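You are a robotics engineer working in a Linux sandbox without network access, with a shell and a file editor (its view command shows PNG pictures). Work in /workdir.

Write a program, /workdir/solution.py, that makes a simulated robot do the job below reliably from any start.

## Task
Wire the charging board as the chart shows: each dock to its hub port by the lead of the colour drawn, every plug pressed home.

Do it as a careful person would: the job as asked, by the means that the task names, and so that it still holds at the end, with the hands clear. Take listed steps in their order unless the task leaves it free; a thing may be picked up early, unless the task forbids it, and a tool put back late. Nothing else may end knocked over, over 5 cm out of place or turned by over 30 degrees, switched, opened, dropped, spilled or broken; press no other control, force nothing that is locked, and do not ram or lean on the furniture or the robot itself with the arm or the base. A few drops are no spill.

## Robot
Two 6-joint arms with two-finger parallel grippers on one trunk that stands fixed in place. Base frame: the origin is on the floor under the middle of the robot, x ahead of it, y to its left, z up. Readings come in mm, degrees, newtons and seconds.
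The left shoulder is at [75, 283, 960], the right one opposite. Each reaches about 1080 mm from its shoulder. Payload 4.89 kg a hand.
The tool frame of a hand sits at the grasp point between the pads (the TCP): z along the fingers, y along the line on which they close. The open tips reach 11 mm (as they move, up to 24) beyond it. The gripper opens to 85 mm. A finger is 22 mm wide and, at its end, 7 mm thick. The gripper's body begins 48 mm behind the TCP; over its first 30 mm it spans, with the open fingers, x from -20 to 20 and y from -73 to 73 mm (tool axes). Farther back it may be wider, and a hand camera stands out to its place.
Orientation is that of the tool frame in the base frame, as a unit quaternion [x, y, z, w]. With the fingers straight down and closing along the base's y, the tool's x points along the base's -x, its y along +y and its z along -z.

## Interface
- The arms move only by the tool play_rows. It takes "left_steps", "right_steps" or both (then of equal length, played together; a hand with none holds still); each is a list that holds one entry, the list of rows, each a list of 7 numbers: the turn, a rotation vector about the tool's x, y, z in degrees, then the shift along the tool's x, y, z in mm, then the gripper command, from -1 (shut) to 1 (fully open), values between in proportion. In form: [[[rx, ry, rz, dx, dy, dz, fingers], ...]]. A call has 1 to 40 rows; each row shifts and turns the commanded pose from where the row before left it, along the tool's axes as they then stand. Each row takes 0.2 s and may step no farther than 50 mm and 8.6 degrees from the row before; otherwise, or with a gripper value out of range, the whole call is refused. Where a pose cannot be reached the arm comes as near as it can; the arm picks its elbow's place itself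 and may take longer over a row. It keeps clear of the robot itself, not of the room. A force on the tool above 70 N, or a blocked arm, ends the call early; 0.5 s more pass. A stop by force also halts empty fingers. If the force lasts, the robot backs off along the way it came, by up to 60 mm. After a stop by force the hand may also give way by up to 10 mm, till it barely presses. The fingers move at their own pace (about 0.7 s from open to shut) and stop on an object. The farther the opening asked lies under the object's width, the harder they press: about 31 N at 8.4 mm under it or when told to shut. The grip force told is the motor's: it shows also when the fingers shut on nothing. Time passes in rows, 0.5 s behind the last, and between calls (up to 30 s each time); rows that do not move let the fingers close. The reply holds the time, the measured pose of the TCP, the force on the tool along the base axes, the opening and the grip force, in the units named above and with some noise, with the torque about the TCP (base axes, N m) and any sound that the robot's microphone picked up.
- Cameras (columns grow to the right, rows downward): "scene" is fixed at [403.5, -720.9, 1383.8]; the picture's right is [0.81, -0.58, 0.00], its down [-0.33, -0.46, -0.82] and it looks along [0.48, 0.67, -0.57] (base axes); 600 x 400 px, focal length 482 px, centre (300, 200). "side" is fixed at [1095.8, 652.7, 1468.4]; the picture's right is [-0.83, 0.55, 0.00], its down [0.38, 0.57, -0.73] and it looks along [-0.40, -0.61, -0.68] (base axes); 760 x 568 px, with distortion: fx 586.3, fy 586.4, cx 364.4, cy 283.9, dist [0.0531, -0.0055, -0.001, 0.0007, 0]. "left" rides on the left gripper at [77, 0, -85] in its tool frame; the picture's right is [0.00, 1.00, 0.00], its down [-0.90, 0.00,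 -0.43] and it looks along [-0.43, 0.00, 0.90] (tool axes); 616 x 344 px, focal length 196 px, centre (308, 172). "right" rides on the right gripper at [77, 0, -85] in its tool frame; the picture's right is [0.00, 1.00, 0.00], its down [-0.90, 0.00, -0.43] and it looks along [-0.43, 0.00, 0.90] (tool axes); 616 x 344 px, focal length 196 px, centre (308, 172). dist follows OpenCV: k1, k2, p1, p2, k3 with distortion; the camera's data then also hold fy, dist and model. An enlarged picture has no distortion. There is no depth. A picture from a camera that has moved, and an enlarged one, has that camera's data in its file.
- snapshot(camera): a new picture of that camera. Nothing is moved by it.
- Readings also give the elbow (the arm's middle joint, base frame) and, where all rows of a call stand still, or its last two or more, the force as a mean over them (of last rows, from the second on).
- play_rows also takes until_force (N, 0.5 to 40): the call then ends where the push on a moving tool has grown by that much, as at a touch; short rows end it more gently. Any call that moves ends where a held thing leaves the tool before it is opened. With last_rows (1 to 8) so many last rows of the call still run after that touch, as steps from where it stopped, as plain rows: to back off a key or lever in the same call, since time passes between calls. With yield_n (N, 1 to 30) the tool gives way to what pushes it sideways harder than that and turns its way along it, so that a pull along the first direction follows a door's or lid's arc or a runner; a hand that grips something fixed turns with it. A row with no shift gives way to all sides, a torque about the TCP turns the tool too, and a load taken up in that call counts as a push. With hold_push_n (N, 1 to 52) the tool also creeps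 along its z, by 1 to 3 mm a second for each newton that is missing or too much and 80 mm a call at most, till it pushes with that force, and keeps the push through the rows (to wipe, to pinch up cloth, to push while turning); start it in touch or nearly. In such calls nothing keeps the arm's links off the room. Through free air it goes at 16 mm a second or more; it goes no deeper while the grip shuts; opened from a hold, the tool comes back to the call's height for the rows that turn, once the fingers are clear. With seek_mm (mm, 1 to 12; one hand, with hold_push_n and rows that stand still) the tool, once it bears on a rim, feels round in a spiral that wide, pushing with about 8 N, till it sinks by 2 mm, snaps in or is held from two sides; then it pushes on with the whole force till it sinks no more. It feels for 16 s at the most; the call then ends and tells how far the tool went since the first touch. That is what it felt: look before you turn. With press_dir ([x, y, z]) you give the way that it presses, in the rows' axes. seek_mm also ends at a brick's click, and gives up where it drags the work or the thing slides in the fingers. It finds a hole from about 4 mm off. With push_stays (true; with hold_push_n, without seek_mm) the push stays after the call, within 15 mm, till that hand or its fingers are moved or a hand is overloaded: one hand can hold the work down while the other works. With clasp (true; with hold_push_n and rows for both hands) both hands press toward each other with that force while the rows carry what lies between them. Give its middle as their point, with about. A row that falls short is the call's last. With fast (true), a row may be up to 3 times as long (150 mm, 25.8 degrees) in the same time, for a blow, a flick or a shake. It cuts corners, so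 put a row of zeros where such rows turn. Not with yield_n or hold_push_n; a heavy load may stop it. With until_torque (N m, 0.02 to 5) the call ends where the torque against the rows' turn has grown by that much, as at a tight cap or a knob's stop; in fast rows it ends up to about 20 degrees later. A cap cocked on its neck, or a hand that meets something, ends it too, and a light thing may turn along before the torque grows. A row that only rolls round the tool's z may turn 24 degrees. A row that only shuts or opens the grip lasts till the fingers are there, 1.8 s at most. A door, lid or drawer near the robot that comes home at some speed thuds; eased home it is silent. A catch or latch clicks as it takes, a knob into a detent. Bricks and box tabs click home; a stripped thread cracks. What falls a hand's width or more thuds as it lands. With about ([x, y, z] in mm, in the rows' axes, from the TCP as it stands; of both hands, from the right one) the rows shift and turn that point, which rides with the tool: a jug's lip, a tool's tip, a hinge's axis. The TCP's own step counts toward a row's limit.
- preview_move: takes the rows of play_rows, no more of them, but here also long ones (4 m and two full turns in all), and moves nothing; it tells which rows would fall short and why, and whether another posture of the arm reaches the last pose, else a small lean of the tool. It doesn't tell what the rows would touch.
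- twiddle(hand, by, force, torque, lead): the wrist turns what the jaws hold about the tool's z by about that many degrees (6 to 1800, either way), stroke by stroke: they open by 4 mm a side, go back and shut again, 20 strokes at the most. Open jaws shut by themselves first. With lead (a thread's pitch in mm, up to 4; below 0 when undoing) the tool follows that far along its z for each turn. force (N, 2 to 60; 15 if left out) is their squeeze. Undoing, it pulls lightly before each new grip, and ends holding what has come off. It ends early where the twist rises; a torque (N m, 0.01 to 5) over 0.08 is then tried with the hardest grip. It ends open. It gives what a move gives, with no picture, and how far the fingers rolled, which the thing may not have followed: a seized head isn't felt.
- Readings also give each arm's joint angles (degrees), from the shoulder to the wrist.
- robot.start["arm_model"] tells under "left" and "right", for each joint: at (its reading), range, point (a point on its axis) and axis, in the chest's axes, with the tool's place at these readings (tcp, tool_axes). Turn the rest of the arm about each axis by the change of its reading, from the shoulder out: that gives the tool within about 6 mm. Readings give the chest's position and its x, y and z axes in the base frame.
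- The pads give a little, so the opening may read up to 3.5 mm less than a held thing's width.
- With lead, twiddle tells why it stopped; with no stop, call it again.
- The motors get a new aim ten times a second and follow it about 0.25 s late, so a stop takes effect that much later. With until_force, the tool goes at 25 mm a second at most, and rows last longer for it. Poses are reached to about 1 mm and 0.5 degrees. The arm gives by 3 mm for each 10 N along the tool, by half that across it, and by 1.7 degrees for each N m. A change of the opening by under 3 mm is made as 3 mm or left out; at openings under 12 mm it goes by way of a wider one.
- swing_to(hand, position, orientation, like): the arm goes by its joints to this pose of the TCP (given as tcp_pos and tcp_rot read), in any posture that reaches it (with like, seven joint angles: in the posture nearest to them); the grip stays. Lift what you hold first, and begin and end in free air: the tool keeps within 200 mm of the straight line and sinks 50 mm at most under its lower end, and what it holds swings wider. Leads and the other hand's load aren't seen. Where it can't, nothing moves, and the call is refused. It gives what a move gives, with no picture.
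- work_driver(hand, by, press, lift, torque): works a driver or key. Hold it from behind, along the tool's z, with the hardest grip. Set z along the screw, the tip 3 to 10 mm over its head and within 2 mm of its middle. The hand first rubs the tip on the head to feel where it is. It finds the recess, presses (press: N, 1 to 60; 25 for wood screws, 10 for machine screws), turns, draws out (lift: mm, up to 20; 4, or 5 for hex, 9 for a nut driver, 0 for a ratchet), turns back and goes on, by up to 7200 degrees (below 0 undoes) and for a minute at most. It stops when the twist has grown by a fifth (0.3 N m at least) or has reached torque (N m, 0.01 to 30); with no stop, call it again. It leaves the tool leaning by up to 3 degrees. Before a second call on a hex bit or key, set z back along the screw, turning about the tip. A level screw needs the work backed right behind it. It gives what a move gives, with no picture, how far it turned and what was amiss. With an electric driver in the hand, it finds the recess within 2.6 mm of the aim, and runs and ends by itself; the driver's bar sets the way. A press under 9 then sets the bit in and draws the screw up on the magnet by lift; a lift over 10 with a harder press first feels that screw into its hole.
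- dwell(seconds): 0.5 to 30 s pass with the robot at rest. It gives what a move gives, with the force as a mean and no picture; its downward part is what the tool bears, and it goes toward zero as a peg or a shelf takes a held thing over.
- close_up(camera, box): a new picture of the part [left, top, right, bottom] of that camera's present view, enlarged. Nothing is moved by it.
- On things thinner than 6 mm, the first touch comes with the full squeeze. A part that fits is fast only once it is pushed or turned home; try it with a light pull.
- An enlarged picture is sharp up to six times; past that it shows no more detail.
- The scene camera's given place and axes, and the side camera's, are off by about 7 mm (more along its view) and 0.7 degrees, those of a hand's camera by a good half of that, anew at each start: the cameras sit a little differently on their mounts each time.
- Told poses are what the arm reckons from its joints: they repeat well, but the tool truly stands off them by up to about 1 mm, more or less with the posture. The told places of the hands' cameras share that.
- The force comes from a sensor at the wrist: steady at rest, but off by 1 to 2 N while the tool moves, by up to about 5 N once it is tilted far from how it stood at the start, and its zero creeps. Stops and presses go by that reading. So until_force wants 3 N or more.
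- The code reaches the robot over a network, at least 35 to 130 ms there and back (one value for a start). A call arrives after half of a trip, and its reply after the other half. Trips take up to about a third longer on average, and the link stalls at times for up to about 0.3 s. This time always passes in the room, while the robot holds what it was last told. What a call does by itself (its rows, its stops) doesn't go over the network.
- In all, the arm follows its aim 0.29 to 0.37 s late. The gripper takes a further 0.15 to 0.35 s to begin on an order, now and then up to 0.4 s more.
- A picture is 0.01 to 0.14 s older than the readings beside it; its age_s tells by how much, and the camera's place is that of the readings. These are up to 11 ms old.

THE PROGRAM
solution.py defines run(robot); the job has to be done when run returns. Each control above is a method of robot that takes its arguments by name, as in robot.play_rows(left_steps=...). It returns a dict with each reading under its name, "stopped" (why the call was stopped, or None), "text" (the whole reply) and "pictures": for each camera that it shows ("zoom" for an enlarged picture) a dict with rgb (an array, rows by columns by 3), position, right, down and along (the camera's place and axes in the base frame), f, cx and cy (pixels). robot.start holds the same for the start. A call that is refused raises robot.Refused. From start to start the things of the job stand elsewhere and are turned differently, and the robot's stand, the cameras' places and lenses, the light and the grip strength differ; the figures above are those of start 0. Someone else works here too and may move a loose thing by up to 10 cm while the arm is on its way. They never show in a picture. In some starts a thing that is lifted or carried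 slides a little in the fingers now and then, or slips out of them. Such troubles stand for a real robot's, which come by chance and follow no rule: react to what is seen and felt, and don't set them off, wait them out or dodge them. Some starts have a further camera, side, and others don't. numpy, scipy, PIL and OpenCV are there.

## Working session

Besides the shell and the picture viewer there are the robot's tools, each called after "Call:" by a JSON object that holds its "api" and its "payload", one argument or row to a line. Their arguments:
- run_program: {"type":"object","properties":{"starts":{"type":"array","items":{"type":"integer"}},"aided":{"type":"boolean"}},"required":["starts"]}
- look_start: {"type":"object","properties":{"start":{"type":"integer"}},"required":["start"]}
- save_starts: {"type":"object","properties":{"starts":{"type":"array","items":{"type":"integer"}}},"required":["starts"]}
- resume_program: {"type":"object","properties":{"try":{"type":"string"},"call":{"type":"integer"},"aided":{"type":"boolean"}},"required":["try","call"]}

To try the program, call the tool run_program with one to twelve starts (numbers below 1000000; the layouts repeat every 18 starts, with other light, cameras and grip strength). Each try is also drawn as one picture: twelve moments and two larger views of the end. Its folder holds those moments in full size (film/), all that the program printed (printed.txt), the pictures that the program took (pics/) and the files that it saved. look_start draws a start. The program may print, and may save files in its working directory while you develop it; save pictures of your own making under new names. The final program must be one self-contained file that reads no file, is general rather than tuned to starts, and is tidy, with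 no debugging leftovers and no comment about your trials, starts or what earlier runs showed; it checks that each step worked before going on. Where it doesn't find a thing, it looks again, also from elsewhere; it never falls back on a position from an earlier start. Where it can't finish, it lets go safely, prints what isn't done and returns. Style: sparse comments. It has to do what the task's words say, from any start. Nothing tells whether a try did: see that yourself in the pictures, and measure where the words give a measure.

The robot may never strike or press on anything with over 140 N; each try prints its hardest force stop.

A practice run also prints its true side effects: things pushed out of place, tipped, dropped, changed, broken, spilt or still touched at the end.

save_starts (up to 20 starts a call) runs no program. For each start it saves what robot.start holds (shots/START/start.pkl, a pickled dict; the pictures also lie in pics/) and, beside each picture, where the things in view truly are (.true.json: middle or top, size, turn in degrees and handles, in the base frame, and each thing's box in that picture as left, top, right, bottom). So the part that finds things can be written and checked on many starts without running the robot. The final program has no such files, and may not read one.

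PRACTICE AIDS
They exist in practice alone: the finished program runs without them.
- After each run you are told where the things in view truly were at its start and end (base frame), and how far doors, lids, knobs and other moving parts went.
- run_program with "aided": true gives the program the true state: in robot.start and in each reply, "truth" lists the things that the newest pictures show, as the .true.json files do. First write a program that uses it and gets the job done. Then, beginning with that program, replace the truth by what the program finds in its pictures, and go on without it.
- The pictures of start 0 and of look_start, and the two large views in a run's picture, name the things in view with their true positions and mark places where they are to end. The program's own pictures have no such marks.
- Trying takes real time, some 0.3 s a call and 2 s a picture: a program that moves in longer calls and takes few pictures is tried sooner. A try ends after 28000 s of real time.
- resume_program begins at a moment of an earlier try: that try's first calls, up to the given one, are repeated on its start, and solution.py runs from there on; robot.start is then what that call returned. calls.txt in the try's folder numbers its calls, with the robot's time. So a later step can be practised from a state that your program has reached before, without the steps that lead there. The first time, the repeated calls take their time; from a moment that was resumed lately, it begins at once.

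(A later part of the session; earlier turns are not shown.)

```bash
cd /workdir && ls && ls dev && wc -l dev/p*.py && cat dev/build.sh && cat dev/p1_base.py
```

```text
dev
pics
runs
shots
solution.py
start0
v
_resume.py
boards.pkl
build.sh
e1.py
e2.py
e3.py
e4.py
e5.py
e6.py
ed.py
h.py
hsv.pkl
kin.py
lib0.py
log.py
mont.py
old_p1.txt
old_p2.txt
old_p3.txt
p1_base.py
p2_cell.py
p3_job.py
p9_debug.py
pics.py
resume.py
sum.sh
t1.py
t10.py
t11.py
t12.py
t13.py
t2.py
t20.py
t21.py
t22.py
t23.py
t24.py
t25.py
t26.py
t27.py
t3.py
t4.py
t5.py
t6.py
t7.py
t8.py
t9.py
x0.pkl
x1.py
x2.py
x3.py
x4.py
x_common.py
  489 dev/p1_base.py
  271 dev/p2_cell.py
  597 dev/p3_job.py
  120 dev/p9_debug.py
   18 dev/pics.py
 1495 total
#!/bin/sh
cd /workdir
if [ "$1" = clean ]; then cat dev/p1_base.py dev/p2_cell.py dev/p3_job.py > solution.py
else cat dev/p1_base.py dev/p2_cell.py dev/p3_job.py dev/p9_debug.py $@ > solution.py; fi
python -c "import ast;ast.parse(open('solution.py').read())"
"""Wire the charging board as its chart shows.

One hand picks a plug off the table and lets the lead hang, the other takes the
hanging plug, and each hand presses its plug home. Millimetres and degrees.
Board frame: origin in the middle hub port, x toward the docks, z up.
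Plug frame: origin in the middle of the body, x toward the tip, y across the width.
"""
import itertools
from collections import namedtuple
from functools import cached_property, lru_cache

import cv2
import numpy as np
from numpy.linalg import inv, norm
from scipy.optimize import least_squares
from scipy.spatial.transform import Rotation

X, Y, Z = np.eye(3)

Kind = namedtuple("Kind", "length width thick metal")
HUB_PLUG = Kind(24, 17, 9, 9)
FLAT_PLUG = Kind(22, 13, 8, 7)
ROUND_PLUG = Kind(24, 11, 10, 9)
RELIEF = 9
TIP = 24  # how far the nearly shut fingers reach past the tool frame

# hue, hue tolerance, least saturation
COLOURS = {"red": (2, 12, 0.5), "orange": (23, 8, 0.66), "green": (119, 37, 0.43),
           "blue": (220, 16, 0.45), "purple": (289, 43, 0.31)}

PORTS = np.array([[0, 84 - 42 * i, 0] for i in range(5)], float)
DOCKS = np.array([[101, 160 - 80 * i, 0] for i in range(5)], float)
TABLE = -44.4
# table, board, hub, its lugs, docks, their fittings, chart ledge, chart:
# x from, x to, half width, top, slope of the near face
BLOCKS = np.array([[-900, 900, 2000, TABLE, 0], [-43, 205, 210, -32, 0], [-33, 26, 110, 0, 0],
                   [-11, 11, 129, -25, 0], [72, 189, 192, 0, 0], [128, 189, 192, 15, 0],
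                   [290, 500, 124, -25, 0], [301, 500, 212, 225, 0.57]], float)

JOINT_RANGE = np.array([[-168, 168], [-93, 110], [8, 160], [-60, 265], [16, 164], [-172, 172]])


class Setback(Exception):
    """A step did not work out; the job goes on from what is then seen and felt."""


class NoWay(Setback):
    """No free path was found; nothing has moved."""


# ---------------------------------------------------------------- geometry

def unit(v):
    return np.asarray(v, float) / norm(v)


def pose(rot=None, at=(0, 0, 0)):
    out = np.eye(4)
    if rot is not None:
        out[:3, :3] = rot
    out[:3, 3] = at
    return out


def shift(by):
    return pose(at=by)


def turn(axis, degrees):
    return pose(Rotation.from_rotvec(np.radians(degrees) * np.asarray(axis)).as_matrix())


def frame(x, y, at=(0, 0, 0)):
    x = unit(x)
    y = unit(y - x * np.dot(x, y))
    return pose(np.column_stack([x, y, np.cross(x, y)]), at)


def place(frame_, points):
    return np.asarray(points, float) @ frame_[:3, :3].T + frame_[:3, 3]


def rotvec(a, b):
    return np.degrees(Rotation.from_matrix(a[:3, :3].T @ b[:3, :3]).as_rotvec())


def twist(six):
    return pose(Rotation.from_rotvec(np.radians(six[3:])).as_matrix(), six[:3])


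def leaning(yaw, lean, roll=0):
    """Fingers down, then leaning away from the robot, then turned about the vertical."""
    return turn(Z, yaw) @ turn(X, roll) @ turn(Y, 180 - lean)


def angles(tool):
    yaw, roll, pitch = Rotation.from_matrix((tool @ turn(Y, -180))[:3, :3]).as_euler("ZXY", degrees=True)
    return np.array([yaw, -pitch, roll])


def track(stations, counts, ease=1):
    """Poses through the stations, with yaw and lean changing evenly so that the wrist never winds up."""
    points = [[*station[:3, 3], *angles(station)] for station in stations]
    legs = [np.linspace(a, b, count + 1)[1:] for a, b, count in zip(points, points[1:], counts)]
    rows = np.vstack([*points[:1] * (ease - 1), *legs, *points[-1:] * (ease - 1)])
    rows = [rows[i:i + ease].mean(0) for i in range(len(rows) - ease + 1)]
    return [shift(row[:3]) @ leaning(*row[3:]) for row in rows]


def rows_needed(a, b, step):
    yaw, lean, roll = np.abs(angles(a) - angles(b))
    return int(max(norm(a[:3, 3] - b[:3, 3]) / step, (np.hypot(yaw, lean) + roll) / 8)) + 1


# ---------------------------------------------------------------- pictures

class View:
    def __init__(self, picture, fix=np.eye(4), gains=1):
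        self.rgb = picture["rgb"] * np.float32(gains) / np.float32(255)
        self.told = frame(picture["right"], np.asarray(picture["down"]), picture["position"])
        self.pose = self.told @ fix
        self.f = picture["f"]
        self.centre = np.array([picture["cx"], picture["cy"]]) - 0.5
        self.size = np.array(self.rgb.shape[1::-1])

    @property
    def eye(self):
        return self.pose[:3, 3]

    def project(self, points):
        local = (np.asarray(points) - self.eye) @ self.pose[:3, :3]
        return self.centre + self.f * local[..., :2] / np.maximum(local[..., 2:], 1)

    def sees(self, points, margin=0):
        pixels = self.project(points)
        return np.all((pixels > margin) & (pixels < self.size - margin), axis=-1)

    def ray(self, pixels):
        flat = (np.asarray(pixels, float) - self.centre) / self.f
        return flat @ self.pose[:3, :2].T + self.pose[:3, 2]

    def on_level(self, pixels, z):
        ray = self.ray(pixels)
        return self.eye + ray * (z - self.eye[2]) / np.minimum(ray[..., 2:], -0.05)

    def scale(self, point):
        """Pixels per millimetre at the point."""
        return self.f / max((point - self.eye) @ self.pose[:3, 2], 1)

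    @cached_property
    def masks(self):
        h, s, v = cv2.split(cv2.cvtColor(cv2.GaussianBlur(self.rgb, (0, 0), 0.7), cv2.COLOR_RGB2HSV))
        return {colour: ((np.abs((h - hue + 180) % 360 - 180) < tolerance) & (s > least) & (s * v > 0.035)
                         ).astype(np.float32) for colour, (hue, tolerance, least) in COLOURS.items()}

    @cached_property
    def clutter(self):
        return sum(self.masks.values())

    def flat(self, image, plane, half, grain):
        """The image as it lies in the x-y plane of a frame; rows run along x."""
        return sample(image, self.project(place(plane, grid(half, grain))))


def grid(half, grain):
    xs, ys = (np.arange(-round(h / grain), round(h / grain) + 1) * grain for h in half)
    return np.stack(np.meshgrid(xs, ys, [0.0], indexing="ij"), -1)[:, :, 0]


def sample(image, pixels):
    return cv2.remap(image, pixels.astype(np.float32), None, cv2.INTER_LINEAR)


def box_distance(points, half):
    return (np.abs(points[..., :2]) - half).max(-1)


def port_face(points):
    return np.minimum(box_distance(points, (2.8, 6.3)), -box_distance(points, (11.6, 7.1)))


def match(image, pattern):
    """Normalised correlation; a faint chequer keeps blank areas from matching."""
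    chequer = np.indices(image.shape).sum(0) % 2
    return cv2.matchTemplate(image + np.float32(0.02) * chequer.astype(np.float32), pattern, cv2.TM_CCOEFF_NORMED)


def socket_pattern(kind, grain):
    if kind == HUB_PLUG:
        bright = port_face(grid((14, 10), grain))
    elif kind == FLAT_PLUG:
        bright = box_distance(grid((6, 6.5), grain), (1.9, 4.8))
    else:
        bright = norm(grid((6, 6), grain), axis=-1) - 3.2
    return cv2.GaussianBlur(np.clip(bright / grain + 0.5, 0, 1).astype(np.float32), (0, 0), 0.5 / grain)


def find_socket(view, board, at, kind, reach, grain=0.25):
    """Where the socket near `at` (board frame) appears, and how well it matches."""
    pattern = socket_pattern(kind, grain)
    half = (np.array(pattern.shape) - 1) / 2 * grain + reach
    image = view.flat(view.rgb.mean(2), board @ shift(at), half, grain)
    score = match(image, pattern)
    i, j = np.unravel_index(score.argmax(), score.shape)
    if not (0 < i < len(score) - 1 and 0 < j < len(score) - 1):
        return at, 0.0
    peak = [k + (a - c) / (2 * (a + c - 2 * b) - 1e-9)
            for k, (a, b, c) in ((i, score[i - 1:i + 2, j]), (j, score[i, j - 1:j + 2]))]
    return at + np.append((np.array(peak) - (len(score) - 1) / 2) * grain, 0), score[i, j]


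def anchor(view, board, end, reach):
    """Correct the camera's place by where the socket appears; False if that doesn't show."""
    spot, score = find_socket(view, board, end.socket, end.kind, reach, 0.15)
    if score > 0.8:
        view.pose = shift(board[:3, :3] @ (end.socket - spot)) @ view.pose
    return score > 0.8


def find_hub(view, centre, reach=230):
    """The board's rough pose from the row of hub ports, or None."""
    grain = 1.5
    points = grid((16, 100), grain)
    pattern = sum(np.clip(port_face(points - port) / grain + 0.5, 0, 1) for port in PORTS)
    pattern = cv2.GaussianBlur(pattern.astype(np.float32), (0, 0), 1)
    grey = view.rgb.min(2)
    best, board = 0.6, None
    for dz, yaw in itertools.product(range(-48, 49, 12), range(-21, 22, 3)):
        plane = shift(centre + dz * Z) @ turn(Z, yaw)
        score = match(view.flat(grey, plane, (16 + reach, 100 + reach), grain), pattern)
        if score.max() > best:
            best = score.max()
            peak = np.array(np.unravel_index(score.argmax(), score.shape)) - (np.array(score.shape) - 1) / 2
            board = plane @ shift(np.append(peak * grain, 0))
    return board


def white_balance(view, board):
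    """Colour gains that make the faces of the hub ports white."""
    faces = np.vstack([view.flat(view.rgb, board @ shift(port), (12, 7), 1).reshape(-1, 3) for port in PORTS])
    white = np.median(faces[faces.mean(1) >= np.percentile(faces.mean(1), 75)], axis=0)
    return np.clip(white.mean() / white * [1.015, 1, 0.98], 0.88, 1.12)


def sight_sockets(view, board, reach):
    """(socket index, kind, pixel) of each socket that shows clearly."""
    found = []
    for index, at in enumerate(np.vstack([PORTS, DOCKS])):
        if view.sees(place(board, at), 12):
            kinds = [HUB_PLUG] if index < len(PORTS) else [FLAT_PLUG, ROUND_PLUG]
            (spot, score), kind = max(((find_socket(view, board, at, k, reach), k) for k in kinds),
                                      key=lambda option: option[0][1])
            if score > 0.88:
                found.append((index, kind, view.project(place(board, spot))))
    return found


def adjust(sightings, board):
    """Board pose and camera mounting error that best explain (view, sockets) pairs."""
    sockets = np.vstack([PORTS, DOCKS])

    def unpack(x):
        return board @ shift(x[:3]) @ turn(Z, x[3]), twist(x[4:])

    def errors(x):
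        trial, fix = unpack(x)
        out = [x[4:] / [60, 60, 60, 6, 6, 6]]
        for view, found in sightings:
            view.pose = view.told @ fix
            for index, _, pixel in found:
                point = place(trial, sockets[index])
                out.append((view.project(point) - pixel) / view.scale(point))
        return np.concatenate(out)

    result = least_squares(errors, np.zeros(10), loss="soft_l1", f_scale=0.3)
    return *unpack(result.x), np.median(np.abs(errors(result.x)[6:]))


def read_chart(view, board):
    """{colour: (port index, dock index)} as drawn, or None if it can't be read."""
    grain = 1.0
    plane = board @ shift([380, 0, 90]) @ turn(Y, -60)
    rgb = view.flat(view.rgb, plane, (200, 300), grain)
    light, spread = rgb.min(2), rgb.max(2) - rgb.min(2)
    middle = light[80:-80, 150:-150]
    paper = (light > 0.7 * np.percentile(middle, 70)) & (spread < 0.3 * rgb.max(2))
    _, labels, stats, _ = cv2.connectedComponentsWithStats(paper.astype(np.uint8))
    sheet = np.zeros(paper.shape, np.uint8)
    corners = cv2.findNonZero((labels == 1 + stats[1:, 4].argmax()).astype(np.uint8))
    cv2.fillConvexPoly(sheet, cv2.convexHull(corners), 1)
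    ends = {}
    for colour in COLOURS:
        drawn = (view.flat(view.masks[colour], plane, (200, 300), grain) > 0.5) & (sheet > 0)
        icons = cv2.morphologyEx(drawn.astype(np.uint8), cv2.MORPH_OPEN, np.ones((7, 7), np.uint8))
        count, _, stats, centres = cv2.connectedComponentsWithStats(icons)
        if count < 3:
            return None
        pair = centres[1 + np.argsort(-stats[1:, 4])[:2]]
        ends[colour] = pair[np.argsort(pair[:, 1])]
    spots = np.array(list(ends.values()))
    gaps = np.diff(np.sort(spots[:, :, 0], axis=0), axis=0)
    if np.ptp(spots[:, :, 1], axis=0).max() > 30 or (gaps.max(0) > 1.4 * gaps.min(0)).any():
        return None
    ranks = np.argsort(np.argsort(-spots[:, :, 0], axis=0), axis=0)
    return {colour: (int(port), int(dock)) for colour, (port, dock) in zip(ends, ranks)}


# ---------------------------------------------------------------- plugs in pictures

@lru_cache(None)
def plug_parts(kind):
    """Corner points of the convex parts: body, strain relief, start of the cord."""
    radius = 2.5
    around = np.radians(np.arange(0, 360, 22.5) + 11.25)
    ring = np.column_stack([0 * around, np.cos(around), np.sin(around)])
    core = np.sign(ring) * [0, kind.width / 2 - radius, kind.thick / 2 - radius]
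    body = [core + (radius - bevel) * ring + sign * (kind.length / 2 - 0.5 + bevel) * X
            for sign in (-1, 1) for bevel in (0, 0.5)]

    def cone(*rings):
        return np.vstack([r * ring - (kind.length / 2 + back) * X for back, r in rings])

    return np.vstack(body), cone((0, 3.35), (RELIEF, 2.35)), cone((RELIEF - 1, 2.35), (RELIEF + 4, 2.35))


def outline(view, plug, kind):
    """Points along the plug's coloured silhouette, with their outward normals in the picture."""
    hulls = []
    for part in plug_parts(kind):
        points = place(plug, part)
        pixels = view.project(points)
        order = cv2.convexHull(pixels.astype(np.float32), returnPoints=False)[:, 0]
        edges = np.roll(pixels[order], -1, 0) - pixels[order]
        lengths = norm(edges, axis=1) + 1e-9
        hulls.append((points[order], pixels[order], edges[:, ::-1] * [1, -1] / lengths[:, None], lengths))
    scale = view.scale(plug[:3, 3])
    all_points, all_normals = [], []
    for index, (points, _, normals, lengths) in enumerate(hulls[:2]):
        ends = np.cumsum(lengths)
        along = np.linspace(0, ends[-1], (90, 30)[index], endpoint=False)
        edge = np.searchsorted(ends, along, side="right")
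        share = (1 - (ends[edge] - along) / lengths[edge])[:, None]
        spots = points[edge] * (1 - share) + np.roll(points, -1, 0)[edge] * share
        keep = view.sees(spots, 2)
        for _, corners, sides, _ in hulls[:index] + hulls[index + 1:]:
            keep &= (view.project(spots) @ sides.T - (corners * sides).sum(1)).max(1) > 0.8 * scale
        all_points.append(spots[keep])
        all_normals.append(normals[edge][keep])
    return np.vstack(all_points), np.vstack(all_normals)


def edge_offsets(view, colour, points, normals, reach, scale):
    """How far outward of each outline point the colour ends, in millimetres."""
    steps = np.linspace(-reach, reach, 21)
    pixels = view.project(points)[:, None] + normals[:, None] * (steps * scale)[:, None]
    return (2 * sample(view.masks[colour], pixels).mean(1) - 1) * reach


FREE = (30, 30, 30, 40, 40, 40)
COARSE = (4, 4, 4, 3, 3, 2, 2, 1.5, 1.5, 1, 1, 1)
FINE = (2, 1.5, 1, 1, 0.8, 0.8)
WIDE = (7, 7, 5, *COARSE, 0.8, 0.8)
SMALL_STEPS = [twist(0.1 * row) for row in np.eye(6)]


def clear_of_fingers(points, eye, tool, width):
    """Which points have no finger in front of them nor, mirroring their colour, right behind them."""
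    sights = (eye - points) / norm(eye - points, axis=1)[:, None]
    x, y, z = place(inv(tool), points + sights * np.arange(-4, 30, 1.0)[:, None, None]).T
    out = np.abs(y) - width / 2
    return ~((np.abs(x) < 11.7) & (z < TIP + 0.5) & (out > -1.2) & (out < np.minimum(7.5 + TIP - z, 13))).any(1)


def fit_plug(views, colour, kind, guess, play=FREE, reaches=COARSE, tool=None, pivot=0):
    """The pose near `guess` that fits the silhouettes, and the share of outline that it explains.

    `play` tells how far it may shift and turn about a point `pivot` ahead of its middle.
    """
    ahead, back = shift(pivot * X), shift(-pivot * X)
    plug, score = guess, 0.0
    play = np.append(play, 0.4)  # the last unknown is how far the colour bleeds
    for reach in reaches:
        moved = np.concatenate([(inv(guess @ ahead) @ plug @ ahead)[:3, 3], rotvec(guess, plug), [0]])
        rows, errors, shares = [np.diag(1 / play)], [-moved / play], []
        for view in views:
            points, normals = outline(view, plug, kind)
            scale = view.scale(plug[:3, 3])
            if len(points):
                inside = (view.project(points) - normals * scale)[None]
                keep = (sample(view.clutter, inside) - sample(view.masks[colour], inside))[0] < 0.5
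                if tool is not None:
                    fingers = tool @ shift((inv(tool) @ plug)[1, 3] * Y)
                    keep &= clear_of_fingers(points, view.eye, fingers, kind.width)
                points, normals = points[keep], normals[keep]
            if len(points) < 8:
                return guess, 0.0
            local = place(inv(plug @ ahead), points)
            offsets = edge_offsets(view, colour, points, normals, reach, scale)
            start = view.project(points)
            slopes = [((view.project(place(plug @ ahead @ step, local)) - start) * normals).sum(1) / (0.1 * scale)
                      for step in SMALL_STEPS]
            weights = (0.8 / reach) / np.hypot(1, 3 * offsets / reach) * (np.abs(offsets) < 0.97 * reach)
            rows.append(np.column_stack([*slopes, np.ones(len(points))]) * weights[:, None])
            errors.append(offsets * weights)
            misfit = np.abs(offsets - np.clip(np.median(offsets), -0.3, 0.3))
            shares.append(np.clip(1.25 - misfit / 0.5, 0, 1).sum() / max(len(points), 80 if tool is None else 15))
        step = np.linalg.lstsq(np.vstack(rows), np.concatenate(errors), rcond=None)[0]
        plug = plug @ ahead @ twist(step[:6]) @ back
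        score = np.mean(shares) if tool is None else min(shares)
    return plug, score


def refit(views, colour, kind, guess, play, tool=None, pivot=0):
    """Fit near the guess, or farther off where that explains clearly more."""
    near = fit_plug(views, colour, kind, guess, play, WIDE, tool, pivot)
    if near[1] > 0.7:
        return near
    far = fit_plug(views, colour, kind, guess, 4 * np.array(play), WIDE, tool, pivot)
    return far if far[1] > near[1] + 0.15 else near


def coverage(view, colour, kind, plug):
    """The share of the plug's body that shows its colour, not counting what other leads hide."""
    pixels = view.project(place(plug, grid((kind.length / 2 - 1, kind.width / 2 - 1.5), 1)))
    own = sample(view.masks[colour], pixels)
    hidden = sample(view.clutter, pixels) - own
    return own.mean() / max(1 - hidden.mean(), 0.5)


Blob = namedtuple("Blob", "pixel heading girth")


def thick_blobs(view, colour, scale):
    """Patches of the colour too thick to be cord; `scale` is one number or one for each pixel."""
    depth = (cv2.distanceTransform(view.masks[colour].astype(np.uint8), cv2.DIST_L2, 5) - 0.3) / scale
    count, labels = cv2.connectedComponents((depth > 3.0).astype(np.uint8))
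    blobs = []
    for label in range(1, count):
        rows, columns = np.nonzero(labels == label)
        girth = depth[rows, columns].max()
        if len(rows) > 5 and 3.6 < girth < 16:
            pixels = np.column_stack([columns, rows])
            middle = pixels.mean(0)
            blobs.append(Blob(middle, np.linalg.svd(pixels - middle, full_matrices=False)[2][0], girth))
    return sorted(blobs, key=lambda blob: -blob.girth)


def lying_over(view, colour, scale):
    """The colours that cut this one's lead into pieces."""
    count, labels, stats, _ = cv2.connectedComponentsWithStats(view.masks[colour].astype(np.uint8))
    disc = cv2.getStructuringElement(cv2.MORPH_ELLIPSE, (2 * int(6 * scale) + 1,) * 2)
    reached = sum(cv2.dilate((labels == label).astype(np.uint8), disc)
                  for label in range(1, count) if stats[label, 4] > 12 * scale ** 2)
    return {other for other in COLOURS if other != colour and (view.masks[other] * (reached > 1)).sum() > 6 * scale ** 2}


def meet(sights):
    """The point nearest to the rays through (view, pixel) pairs, and by how much they miss it."""
    rays = [(view.eye, unit(view.ray(pixel))) for view, pixel in sights]
    across = [np.eye(3) - np.outer(ray, ray) for _, ray in rays]
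    point = np.linalg.solve(sum(across), sum(a @ eye for a, (eye, _) in zip(across, rays)))
    return point, max(norm(a @ (point - eye)) for a, (eye, _) in zip(across, rays))


Seen = namedtuple("Seen", "kind pose score")


def find_plugs(views, colour, kinds, near, within):
    """Plugs of the colour that two views show near a point, the best fit first."""
    found = []
    blobs = [thick_blobs(view, colour, view.scale(near))[:4] for view in views]
    for pair in itertools.product(*blobs):
        point, miss = meet([(view, blob.pixel) for view, blob in zip(views, pair)])
        if miss > 4 or norm(point - near) > within:
            continue
        planes = [unit(np.cross(view.ray(blob.pixel), view.pose[:3, :2] @ blob.heading))
                  for view, blob in zip(views, pair)]
        sight = unit(sum(unit(view.eye - point) for view in views))
        axis = np.linalg.svd(np.vstack(planes + [0.15 * sight]))[2][2]
        face = Z if abs(axis[2]) < 0.7 else sight
        fits = []
        for kind, sign, roll in itertools.product(kinds, (1, -1), (0, 60, 120)):
            guess = frame(sign * axis, np.cross(face, sign * axis), point) @ turn(X, roll)
            fits.append(Seen(kind, *fit_plug(views, colour, kind, guess)))
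        best = max(fits, key=lambda seen: seen.score + 0.1 * seen.pose[2, 2] ** 2)
        best = Seen(best.kind, *fit_plug(views, colour, best.kind, best.pose, reaches=FINE))
        if best.score > 0.55:
            found.append(best)
    return sorted(found, key=lambda seen: -seen.score)
```

```bash
cd /workdir && cat dev/p2_cell.py
```

```text
# ---------------------------------------------------------------- arms

# x, y, z, radius of spheres that cover the hand behind the fingers (tool frame)
HAND = np.array([[0, 0, -110, 45], [0, 0, -150, 45], [0, 0, -195, 45], [0, 0, -242, 62],
                 [-41, 0, -100, 26], [83, 0, -100, 22], [55, 0, -112, 18]], float)
# heights of travel over the hub: a hand tied to a lead, an empty hand, a hand with a lead hanging from it
LOW, CLEAR, HIGH = 150, 215, 360
SLACK = 255  # how far apart the two ends of a cord may safely be


def finger_points(opening):
    """Points on the fingers and their linkage (tool frame)."""
    inner = opening / 2
    sections = [(TIP, 11, inner + 7), (TIP - 6, 11, inner + 13), (0, 12, inner + 13), (-14, 13, inner + 15),
                (-20, 14, inner + 32), (-43, 17, inner / 2 + 50), (-68, 19, inner / 6 + 66)]
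    return np.array([[x, sign * y, z] for z, half, outer in sections for x in np.linspace(-half, half, 4)
                     for y in np.linspace(inner, outer, 3) for sign in (-1, 1)])


def distance_to(blocks, points):
    x, y, z = points.T[:, :, None]
    near, far, half, top, slope = blocks.T
    ahead = (near + slope * (z - TABLE) - x) / np.hypot(1, slope)
    out = np.stack([np.maximum(ahead, x - far), np.abs(y) - half, z - top])
    return (norm(np.maximum(out, 0), axis=0) + np.minimum(out.max(0), 0)).min(1)


class Arm:
    def __init__(self, name, start):
        self.name = name
        self.side = 1 if name == "right" else -1
        self.note(start)
        self.aim = self.tool
        self.spread = 85
        self.camera = inv(self.tool) @ View(start["pictures"][name]).told
        self.fix = np.eye(4)
        self.gains = 1
        self.board = None
        self.hold = None

    def note(self, reply):
        rot = Rotation.from_quat(reply[self.name + "_tcp_rot"]).as_matrix()
        self.tool = pose(rot, reply[self.name + "_tcp_pos"])
        self.opening = reply[self.name + "_opening"]

    def spheres(self, tool):
        """Spheres that cover the arm at a tool pose, and by how much that pose passes a joint's range."""
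        base = np.array([60, -420 * self.side, 960])
        z = tool[:3, 2]
        wrist = tool[:3, 3] - 242 * z - base
        heading = np.arctan2(wrist[1], wrist[0]) - np.arcsin(self.side * 134 / max(norm(wrist[:2]), 134))
        out, across = np.array([np.cos(heading), np.sin(heading), 0]), np.array([-np.sin(heading), np.cos(heading), 0])
        w = unit(np.cross(z, across))
        knee = wrist - 100 * w
        reach, height = knee @ out, knee[2]
        bend = np.arccos(np.clip((reach ** 2 + height ** 2 - 425 ** 2 - 392 ** 2) / (2 * 425 * 392), -1, 1))
        lift = np.arctan2(reach, height) - np.arctan2(392 * np.sin(bend), 425 + 392 * np.cos(bend))
        joints = np.degrees([heading, lift, bend, lift + bend + np.arctan2(w[2], w @ out), np.arccos(z @ across),
                             np.arctan2(np.cross(-w, tool[:3, 0]) @ z, -w @ tool[:3, 0])])
        excess = max((JOINT_RANGE[:, 0] - joints).max(), (joints - JOINT_RANGE[:, 1]).max())
        elbow = 425 * (np.sin(lift) * out + np.cos(lift) * Z)
        links = np.vstack([np.linspace(0 * Z, elbow, 5) + 138 * self.side * across,
                           np.linspace(elbow, reach * out + height * Z, 6), knee])
        return np.vstack([np.column_stack([place(tool, HAND[:, :3]), HAND[:, 3]]),
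                          np.column_stack([links + base, np.full(len(links), 62)])]), excess

    def reaches(self, tool):
        return self.spheres(tool)[1] <= 0


class Cell:
    """The two arms, their cameras and what they must keep clear of."""

    def __init__(self, robot):
        self.robot = robot
        self.arms = [Arm(name, robot.start) for name in ("right", "left")]
        self.board = shift([665, 0, 785])
        self.blocks = BLOCKS[:1]
        self.heard = ""
        self.popped = False

    def other(self, arm):
        return self.arms[arm is self.arms[0]]

    def gap(self, tools, opening=None):
        """The least room that arms at these poses have to the furniture and to each other."""
        bodies, gaps = [], []
        for arm, tool in tools.items():
            spheres, excess = arm.spheres(tool)
            if excess > 0:
                gaps.append(-10 - excess)
            fingers = place(tool, finger_points(opening or arm.spread))
            spheres = np.vstack([spheres, np.column_stack([fingers, np.zeros(len(fingers))])])
            gaps.append((distance_to(self.blocks, place(inv(self.board), spheres[:, :3])) - spheres[:, 3]).min())
            bodies.append(spheres)
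        for a, b in itertools.combinations(bodies, 2):
            gaps.append((norm(a[:, None, :3] - b[:, :3], axis=2) - a[:, 3:] - b[:, 3]).min() - 15)
        return min(gaps)

    def span(self, tools):
        """How far apart the ends of the cord in hand are; 0 if one of them is loose."""
        ends = [place(tool @ arm.hold.grip, -21 * X) for arm, tool in tools.items() if arm.hold]
        if len(ends) == 1:
            lead = next(arm.hold.lead for arm in self.arms if arm.hold)
            ends += [place(self.board, end.socket + 33 * Z) for end in lead.ends if end.state != LOOSE]
        return norm(ends[0] - ends[-1]) if ends else 0

    def listen(self, reply):
        self.heard = reply["text"]
        self.popped |= any("heard" in line and "pop" in line for line in self.heard.splitlines())
        return reply

    def play(self, paths, **options):
        """Lead arms through equally long lists of poses; True if the call was stopped."""
        for first in range(0, min(map(len, paths.values())), 40):
            steps = {}
            for arm, path in paths.items():
                rows = []
                for goal in path[first:first + 40]:
                    step = [*rotvec(arm.aim, goal), *(inv(arm.aim) @ goal)[:3, 3], arm.spread / 42.5 - 1]
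                    rows.append([float(value) for value in step])
                    arm.aim = goal
                steps[arm.name + "_steps"] = [rows]
            try:
                reply = self.listen(self.robot.play_rows(**steps, **options))
            except self.robot.Refused as refusal:
                for arm in paths:
                    arm.aim = arm.tool
                raise Setback(f"a move was refused: {refusal}")
            for arm in self.arms:
                arm.note(reply)
                if norm((arm.aim - arm.tool)[:3, 3]) > 5 or (reply["stopped"] and arm in paths):
                    arm.aim = arm.tool
            for arm in self.arms:
                if arm.hold and arm.opening < arm.hold.kind.width - 3.8:
                    arm.hold = None
                    raise Setback("a plug has left the fingers")
            if reply["stopped"]:
                return True
        return False

    @staticmethod
    def paths(stations, step=45, ease=1):
        """Rows through a list of {arm: pose}; the arms set out and arrive together."""
        ways = {arm: [arm.aim] + [station[arm] for station in stations] for arm in stations[0]}
        counts = np.max([[rows_needed(a, b, step) for a, b in zip(way, way[1:])] for way in ways.values()], axis=0)
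        return {arm: track(way, counts, ease) for arm, way in ways.items()}

    def glide(self, arm, *goals, step=45):
        if self.play(self.paths([{arm: goal} for goal in goals], step)):
            raise Setback("the arm was stopped")

    def raised(self, arm, tool, goal, level, lift):
        """The pose from which a hand sets out for, or comes down on, one end of its way."""
        ends = place(inv(self.board), [arm.aim[:3, 3], goal[:3, 3]])
        if level is None and norm(ends[0, :2] - ends[1, :2]) < 25:
            level = -np.inf
        elif level is None:
            over_board = ends[:, 1].min() < 240 and ends[:, 1].max() > -240
            level = 60 if not over_board else LOW if arm.hold else CLEAR
        rise = max(self.board[2, 3] + level - tool[2, 3], 0) + lift
        for inward in range(0, int(0.8 * rise) + 1, 20):
            if arm.reaches(shift([30 - inward, 0, rise]) @ tool):
                break
        return shift([-inward, 0, rise]) @ tool

    def route(self, goals, levels):
        """Free paths to {arm: pose}, by way of higher and wider poses if need be."""
        now = {arm: arm.aim for arm in self.arms}
        first, last = self.gap(now), self.gap({**now, **goals})
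        needed = max(min(first, last, 12) - 1, -8)
        longest = max(self.span(now), self.span({**now, **goals}), SLACK) + 5
        for lift, inward, apart in DETOURS:
            stations = [{arm: self.raised(arm, tools[arm], goal, levels.get(arm), lift) for arm, goal in goals.items()}
                        for tools in (now, goals)]
            if inward or apart:
                stations.insert(1, {arm: shift([-inward, -arm.side * apart, 0])
                                    @ track([stations[0][arm], stations[1][arm]], [2])[0] for arm in goals})
            paths = self.paths(distinct(stations + [goals], now), ease=5 if any(arm.hold for arm in goals) else 1)
            rows = [{**now, **dict(zip(paths, tools))} for tools in zip(*paths.values())]
            if all(self.span(row) < longest and self.gap(row) > min(needed, first - 1 + 2 * i)
                   for i, row in enumerate(rows)):
                return paths
        raise NoWay("no free way for the arms")

    def travel(self, goals, levels=None):
        """Move to {arm: pose}; back to where it began if something holds an arm up."""
        start = {arm: arm.aim for arm in goals}
        paths = self.route(goals, levels or {})
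        guard = {"until_force": 15} if all(arm.hold for arm in self.arms) else {}
        if self.play(paths, **guard):
            rows = [dict(zip(paths, tools)) for tools in zip(*paths.values())]
            reached = np.argmin([sum(norm((tool - arm.tool)[:3, 3]) for arm, tool in row.items()) for row in rows])
            self.play(self.paths(rows[:reached][::-1] + [start]))
            raise Setback("the arm was stopped")

    def lower(self, arm, goal, point, heights):
        """Come down over the goal in stages; returns the sideways error that the point still has."""
        error = np.zeros(3)
        for stage, height in enumerate(heights):
            goal_here = shift(height * Z) @ goal
            self.glide(arm, shift(error + (height - heights[stage - 1]) * Z) @ arm.aim if stage else goal_here, step=15)
            error = np.clip(place(goal_here, point) - place(arm.tool, point), -3, 3) * [1, 1, 0]
        return error

    def push(self, arm, depth, force, nudge=(0, 0, 0)):
        """Go straight down till the force has grown by so much; True if it has."""
        start = shift(nudge) @ arm.aim
        touched = self.play({arm: track([start, shift(-depth * Z) @ start], [int(depth / 3) + 1])}, until_force=force)
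        if touched and norm((start - arm.tool)[:2, 3]) < 3:
            arm.aim = shift((arm.tool - start)[2, 3] * Z) @ start
        return touched

    def grip(self, arm, opening):
        arm.spread = opening
        self.play({arm: [arm.aim]})

    def wait(self, seconds):
        self.listen(self.robot.dwell(seconds=seconds))

    def look(self, arm, point, radius):
        """A picture of what lies within `radius` of the point."""
        local = place(inv(arm.tool @ arm.camera @ arm.fix), point)
        local[2] = max(local[2], 30)
        half = np.array([308, 172]) * np.clip(196 * radius / local[2] / 172, 1 / 6, 1)
        middle = np.clip([308, 172] + 196 * local[:2] / local[2], half, [616, 344] - half)
        box = [int(round(value)) for value in (*(middle - half), *(middle + half))]
        if half[0] > 290:
            picture = self.listen(self.robot.snapshot(camera=arm.name))["pictures"][arm.name]
        else:
            picture = self.listen(self.robot.close_up(camera=arm.name, box=box))["pictures"]["zoom"]
        return View(picture, arm.fix, arm.gains)

    def resting(self, arm):
        return shift([480, -430 * arm.side, 1060]) @ leaning(0, 0)

    def travel_both(self, first, second, levels=None):
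        """Move two arms to their (arm, pose) together, or else with the second one waiting aside."""
        try:
            self.travel(dict([first, second]), levels)
        except NoWay:
            if not second[0].hold:
                self.travel({second[0]: self.resting(second[0])})
            self.travel(dict([first]), levels)
            self.travel(dict([second]), levels)

    def bring(self, arm, goal, level=None):
        """Move one arm, with the other one out of its way unless that holds something."""
        other = self.other(arm)
        if other.hold or np.allclose(other.aim, self.resting(other), atol=5):
            return self.travel({arm: goal}, {arm: level})
        self.travel_both((arm, goal), (other, self.resting(other)), {arm: level})

    def viewpoints(self, arm, point, stances, distance):
        """Those poses, one for each (yaw, lean), from which the camera can be aimed at the point."""
        spot = arm.camera[:3, 3] + distance * unit([-0.33, 0, 0.94])
        tools = [shift(point) @ leaning(*stance) @ shift(-spot) for stance in stances]
        return [tool for tool in tools if self.gap({arm: tool}) > 12]


DETOURS = sorted(itertools.product((0, 70, 150), (0, 120), (0, 130)), key=sum)


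def distinct(stations, start):
    kept = [start]
    for station in stations:
        if any(not np.allclose(goal, kept[-1][arm], atol=1e-3) for arm, goal in station.items()):
            kept.append(station)
    return kept[1:] or stations[-1:]
```

```bash
cd /workdir && sed -n 1,330p dev/p3_job.py
```

```text
# ---------------------------------------------------------------- the job

PATIENCE = 6  # setbacks with one lead before the others get their turn
SLANT = 35
DROOP = (65, 307)  # how far behind and below the held plug the other one hangs
PROBES = ([(0, 0)], [(0, 0), (1.4, 0), (-1.4, 0)], [(0, 1.3), (0, -1.3), (2.8, 0), (-2.8, 0)])

# how far a plug may be from where it is reckoned (plug frame: three shifts, three turns)
LYING = (2, 2, 0.3, 1, 1, 5)
HANGING = (0.3, 4, 4, 6, 3, 4)
PICKED = (2, 1.2, 0.15, 0.5, 2, 0.7)
LEVELLED = (0.3, 1.2, 3, 0.5, 4, 0.7)
SLID = (1, 1.2, 1.5, 0.5, 5, 0.7)
CARRIED = (2.5, 1.5, 3, 0.5, 14, 1)
STANDING = (4, 0.7, 0.2, 3, 3, 4)

LOOSE, STARTED, HOME = "loose", "started", "home"


class End:
    def __init__(self, kind, socket):
        self.kind, self.socket, self.state = kind, socket, LOOSE
        self.allowance = 1.5  # how proud a plug that is home may look

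    def judge(self, proud):
        self.state = HOME if proud < self.allowance else STARTED if proud < self.kind.metal - 2.5 else LOOSE


class Lead:
    def __init__(self, colour, hub, dock):
        self.colour, self.hub, self.dock = colour, hub, dock
        self.ends = (hub, dock)
        self.spot = None
        self.under = set()
        self.setbacks = 0

    @property
    def done(self):
        return all(end.state == HOME for end in self.ends)

    def end_with(self, kind):
        return self.hub if kind == HUB_PLUG else self.dock

    def opposite(self, end):
        return self.dock if end is self.hub else self.hub


class Hold:
    """A plug in the fingers; `kind.width` is what lies between them, `grip` its pose in the tool frame."""

    def __init__(self, lead, end, kind, grip):
        self.lead, self.end, self.kind, self.grip = lead, end, kind, grip
        self.doubtful = False

    @property
    def tip(self):
        return place(self.grip, (self.kind.length / 2 + self.kind.metal) * X)

    @property
    def slant(self):
        return np.degrees(np.arctan2(self.grip[0, 0], self.grip[2, 0]))

    @property
    def fit_to_press(self):
        front = place(inv(self.grip), [11, 0, TIP])[0]
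        rear = place(self.grip, [5 - self.kind.length / 2, 0, 0])
        return (not self.doubtful and (self.kind == self.end.kind or self.end.kind == ROUND_PLUG)
                and 20 < self.slant < (53 if self.end.kind == HUB_PLUG else 44)
                and front < self.kind.length / 2 - 0.5 and rear[2] < TIP + 1 and abs(rear[0]) < 12)


def grasp(kind, slant, lying=False):
    """The tool's pose in the plug frame, with the fingers just behind the front of the body."""
    sin, cos = np.sin(np.radians(slant)), np.cos(np.radians(slant))
    height = 11 * abs(cos) - kind.thick / 2 if lying else 3 - 11 * cos
    edge = np.array([kind.length / 2 - (2.7 if lying else 4) - 11 * sin, 0, height])
    return frame([sin, 0, cos], -Y, edge - TIP * np.array([cos, 0, -sin]))


def rolls(seen):
    """The four ways to call a plug's sides width and thickness."""
    edgewise = seen.kind._replace(width=seen.kind.thick, thick=seen.kind.width)
    return [(kind, seen.pose @ turn(X, roll))
            for kind, roll in ((seen.kind, 0), (seen.kind, 180), (edgewise, 90), (edgewise, 270))]


def straightened(plug, share):
    """The pose turned part of the way toward hanging straight down."""
    return frame((1 - share) * plug[:3, 0] - share * Z, plug[:3, 1], plug[:3, 3])


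def unrolled(plug):
    return frame(plug[:3, 0], np.cross(Z, plug[:3, 0]), plug[:3, 3])


def seat(arm, end):
    """The pose of a plug that is home, as the arm reckons it."""
    return arm.board @ shift(end.socket + end.kind.length / 2 * Z) @ frame(-Z, -Y)


class Job(Cell):
    def __init__(self, robot):
        super().__init__(robot)
        self.dock_kinds = {}
        self.leads = []

    # ------------------------------------------------------------ board and chart

    def find_board(self):
        for arm in self.arms:
            board = find_hub(View(self.robot.start["pictures"][arm.name]), self.board[:3, 3])
            if board is not None:
                return board
        for x, y, arm in itertools.product((620, 740, 500), (0, 150), self.arms):
            self.bring(arm, shift([x, -y * arm.side, 1060]) @ leaning(0, 0))
            board = find_hub(self.look(arm, np.array([x, 0, 785]), 400), np.array([x, -y * arm.side, 785]))
            if board is not None:
                return board
        raise Setback("the board is not in sight")

    def calibrate(self, arm):
        """Find the board as this arm reckons it, and how its camera really sits."""
        board, views, sightings, error = self.board, [], [], np.inf
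        for yaw, lean in ((0, 35), (0, -5), (-80 * arm.side, -40), (60 * arm.side, 25)):
            middle = place(board, [45, -25 * arm.side, 0])
            for tool in self.viewpoints(arm, middle, [(yaw, lean), (yaw / 2, lean)], 240)[:1]:
                self.bring(arm, tool)
                views.append(self.look(arm, middle, 135))
                if not sightings:
                    rough = find_hub(views[-1], board[:3, 3], 80)
                    if rough is None:
                        continue
                    board, arm.gains = rough, arm.gains * white_balance(views[-1], rough)
                for reach in (12, 4):
                    seen = [(view, sight_sockets(view, board, reach)) for view in views]
                    if sum(len(found) for _, found in seen) >= 4:
                        sightings = seen
                        board, arm.fix, error = adjust(sightings, board)
        if error > 0.3 or sum(len(found) >= 3 for _, found in sightings) < 2:
            raise Setback("the sockets don't show clearly")
        arm.board = self.board = board
        self.blocks = BLOCKS
        for _, found in sightings:
            for index, kind, _ in found:
                self.dock_kinds.setdefault(index - len(PORTS), []).append(kind)

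    def study_chart(self, arm):
        for x, y, z, lean in ((0, 0, 215, 65), (60, 40, 200, 60), (-60, -40, 240, 60)):
            self.bring(arm, self.board @ shift([x, y, z]) @ leaning(0, lean))
            chart = read_chart(self.look(arm, place(self.board, [380, 0, 90]), 220), arm.board)
            if chart:
                for colour, (port, dock) in chart.items():
                    kind = max((FLAT_PLUG, ROUND_PLUG), key=self.dock_kinds.get(dock, []).count)
                    self.leads.append(Lead(colour, End(HUB_PLUG, PORTS[port]), End(kind, DOCKS[dock])))
                    print(f"chart: {colour} from dock {dock + 1} to port {port + 1}")
                return

    def prepare(self):
        self.board = self.find_board()
        for arm in self.arms * 3:
            try:
                if arm.board is None:
                    self.calibrate(arm)
                if not self.leads:
                    self.study_chart(arm)
            except Setback as setback:
                print(setback)
        if any(arm.board is None for arm in self.arms):
            raise Setback("the board can't be measured")
        if not self.leads:
            raise Setback("the chart can't be read")

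    # ------------------------------------------------------------ finding leads

    def spots(self, view, colour):
        """Where plugs of the colour seem to lie on the table, judged from one picture."""
        level = self.board[2, 3] + TABLE + 4
        pixels = np.moveaxis(np.indices(view.size[::-1])[::-1], 0, -1)
        scale = view.f / ((view.on_level(pixels, level) - view.eye) @ view.pose[:3, 2])
        points = [view.on_level(blob.pixel, level) for blob in thick_blobs(view, colour, scale)]
        local = [place(inv(self.board), point) for point in points]
        return [point for point, (x, y, _) in zip(points, local)
                if -200 < x < (300 if abs(y) < 230 else 420) and abs(y) < 620]

    def nearer(self, point):
        return self.arms[int(point[1] > 0.5 * self.board[1, 3])]

    def overhead(self, point, distance):
        arm = self.nearer(point)
        stances = [(-90 * arm.side, -20), (-60 * arm.side, -10), (-30 * arm.side, 0), (0, 0), (0, 20)]
        tools = self.viewpoints(arm, point, stances, distance)
        if not tools:
            raise Setback("can't look at that place")
        self.bring(arm, tools[0])
        return arm

    def survey(self):
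        """Note where the leads lie beside the board, and which lies under which."""
        for side in (1, -1):
            point = place(self.board, [70, 290 * side, TABLE])
            arm = self.overhead(point, 330)
            view = self.look(arm, point, 190)
            for lead in self.leads:
                spots = [spot for spot in self.spots(view, lead.colour) if self.nearer(spot) is arm]
                if spots:
                    lead.spot = spots[0]
                    lead.under = lying_over(view, lead.colour, view.scale(point))

    def search(self, lead):
        """Look for the lead where it was last seen, then everywhere."""
        places = [place(self.board, [x, y, TABLE])
                  for x, y in itertools.product((-40, 170), (-280, 280, 0, -450, 450))]
        if lead.spot is not None:
            places = [lead.spot] + sorted(places, key=lambda point: norm(point - lead.spot))
        for point in places:
            try:
                arm = self.overhead(point, 260)
            except Setback:
                continue
            spots = sorted(self.spots(self.look(arm, point, 150), lead.colour), key=lambda spot: norm(spot - point))
            if spots:
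                first = spots[lead.setbacks % len(spots)]
                lead.spot = np.mean([spot for spot in spots if norm(spot - first) < 70], axis=0)
                return self.overhead(lead.spot, 240) if norm(lead.spot - point) > 70 else arm
        lead.spot = None
        raise Setback(f"the {lead.colour} lead is not in sight")

    # ------------------------------------------------------------ taking plugs

    def lying_grasps(self, arm, lead, seen, top):
        """(cost, end, kind, plug pose, grasp, opening) for each way to take a lying plug."""
        kind, plug = max(rolls(seen), key=lambda option: option[1][2, 2])
        plug, end = unrolled(plug), lead.end_with(seen.kind)
        shares = ((arm, end), (self.other(arm), lead.opposite(end)))
        too_far = not all(hand.reaches(shift(25 * Z) @ seat(hand, its) @ grasp(its.kind, SLANT)) for hand, its in shares)
        for slant, skew, extra in itertools.product((35, 42, 50, 62, 76, 90, 110), (0, -8, 8), (12, 6)):
            offset = turn(Z, skew) @ grasp(kind, slant, lying=True)
            opening = kind.width + extra + abs(skew) / 4
            gaps = [self.gap({arm: shift(up * Z) @ plug @ offset}, opening) for up in (3, 30, 110)]
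            if min(gaps) > 0.7:
                points = place(plug @ offset, finger_points(opening))
                low = points[points[:, 2] < max(plug[2, 3], points[:, 2].min()) + 3]
                crowded = sample(top.clutter, top.project(low)[None]).mean()
                good = Hold(lead, end, kind, inv(offset)).fit_to_press
                cost = (abs(slant - SLANT) / 10 + abs(skew) / 4 + (12 - extra) / 4 + 10 * (not good) + 60 * crowded
                        + 3 * (end is lead.dock) + 50 * too_far + 3 * max(2.5 - gaps[0], 0) + 40 * max(0.75 - seen.score, 0))
                yield cost, end, kind, plug, offset, opening

    def pick_up(self, lead):
        arm = self.search(lead)
        top = self.look(arm, lead.spot, 60)
        stances = [(-35 * arm.side, 25), (0, 25), (35 * arm.side, 22), (-90 * arm.side, -58), (0, 42)]
        plugs = []
        for tool in self.viewpoints(arm, lead.spot, stances, 210):
            if unit((tool @ arm.camera)[:3, 3] - lead.spot) @ unit(top.eye - lead.spot) < 0.9:
                self.bring(arm, tool)
                views = [top, self.look(arm, lead.spot, 55)]
                plugs = find_plugs(views, lead.colour, [end.kind for end in lead.ends], lead.spot, 90)
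                if plugs:
                    break
        options = sorted((option for seen in plugs for option in self.lying_grasps(arm, lead, seen, top)),
                         key=lambda option: option[0])
        if not options:
            raise Setback(f"no way to take the {lead.colour} lead")
        _, end, kind, plug, offset, arm.spread = options[0]
        self.bring(arm, shift(25 * Z) @ plug @ offset)
        plug = unrolled(self.confirm(arm, lead, kind, plug, LYING))
        goal = plug @ offset
        touched = self.push(arm, 16.5, 4, self.lower(arm, goal, TIP * Z, [14]))
        above = (arm.tool - goal)[2, 3]
        if above > kind.thick / 2:
            self.glide(arm, shift(30 * Z) @ arm.aim)
            raise Setback("the fingers have met something")
        if touched and abs(above) < 2.5:
            plug = shift(above * Z) @ plug
        self.close_on(arm, lead, end, kind, plug, PICKED)

    def confirm(self, arm, lead, kind, plug, play):
        """A last look, from just before the grasp."""
        view = self.look(arm, plug[:3, 3], 32)
        plug, score = refit([view], lead.colour, kind, plug, play)
        if score < 0.45:
            raise Setback(f"the {lead.colour} plug is not where it was")
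        return plug

    def close_on(self, arm, lead, end, kind, plug, play):
        opening = arm.spread
        self.grip(arm, 0)
        if abs(arm.opening - kind.width) > 2.2:
            measured = arm.opening
            self.grip(arm, max(opening, measured + 6))
            self.glide(arm, arm.aim @ shift(-40 * Z))
            raise Setback(f"the fingers have closed to {measured} mm, not on the {lead.colour} plug")
        grip = inv(arm.tool) @ plug
        arm.hold = Hold(lead, end, kind, frame(grip[:3, 0] * [1, 0, 1], -Y, grip[:3, 3] * [1, 0, 1]))
        self.check_grip(arm, play)

    def check_grip(self, arm, play, views=None):
        """Measure how the plug sits in the fingers; False if the pictures don't show it."""
        hold = arm.hold
        plug = arm.tool @ hold.grip
        views = views or [self.look(arm, plug[:3, 3], 28)]
        plug, score = refit(views, hold.lead.colour, hold.kind, plug, play, arm.tool)
        hold.doubtful = score < 0.35
        if not hold.doubtful:
            hold.grip = inv(arm.tool) @ plug
        return not hold.doubtful

    @property
    def handover(self):
        """Where a hanging plug is offered: over the hub, in easy reach of both arms."""
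        return np.array([min(self.board[0, 3] + 20, 700), 0, self.board[2, 3] + 145])

    def hang_pose(self, arm):
        rise = np.radians(arm.hold.slant - SLANT)
        at = self.handover + [0, DROOP[0] * np.cos(rise) * arm.side, DROOP[1] + 30 * np.sin(rise)]
        return shift(at) @ leaning(-90 * arm.side, SLANT - 90) @ shift(-arm.hold.grip[:3, 3])

    def sight_hanging(self, holder, near, distance, radius):
        """Hold the lead up and look at its loose plug from two sides."""
        lead, taker = holder.hold.lead, self.other(holder)
        views = []
        for yaw in ((43, 110), (20, 87), (60, -7))[lead.setbacks % 3]:
            tools = self.viewpoints(taker, near, [(yaw * taker.side, lean) for lean in (54, 44, 34)], distance)
            if not tools:
                raise Setback(f"can't look at the loose {lead.colour} plug")
            if views:
                self.travel({taker: tools[0]}, {taker: LOW})
```

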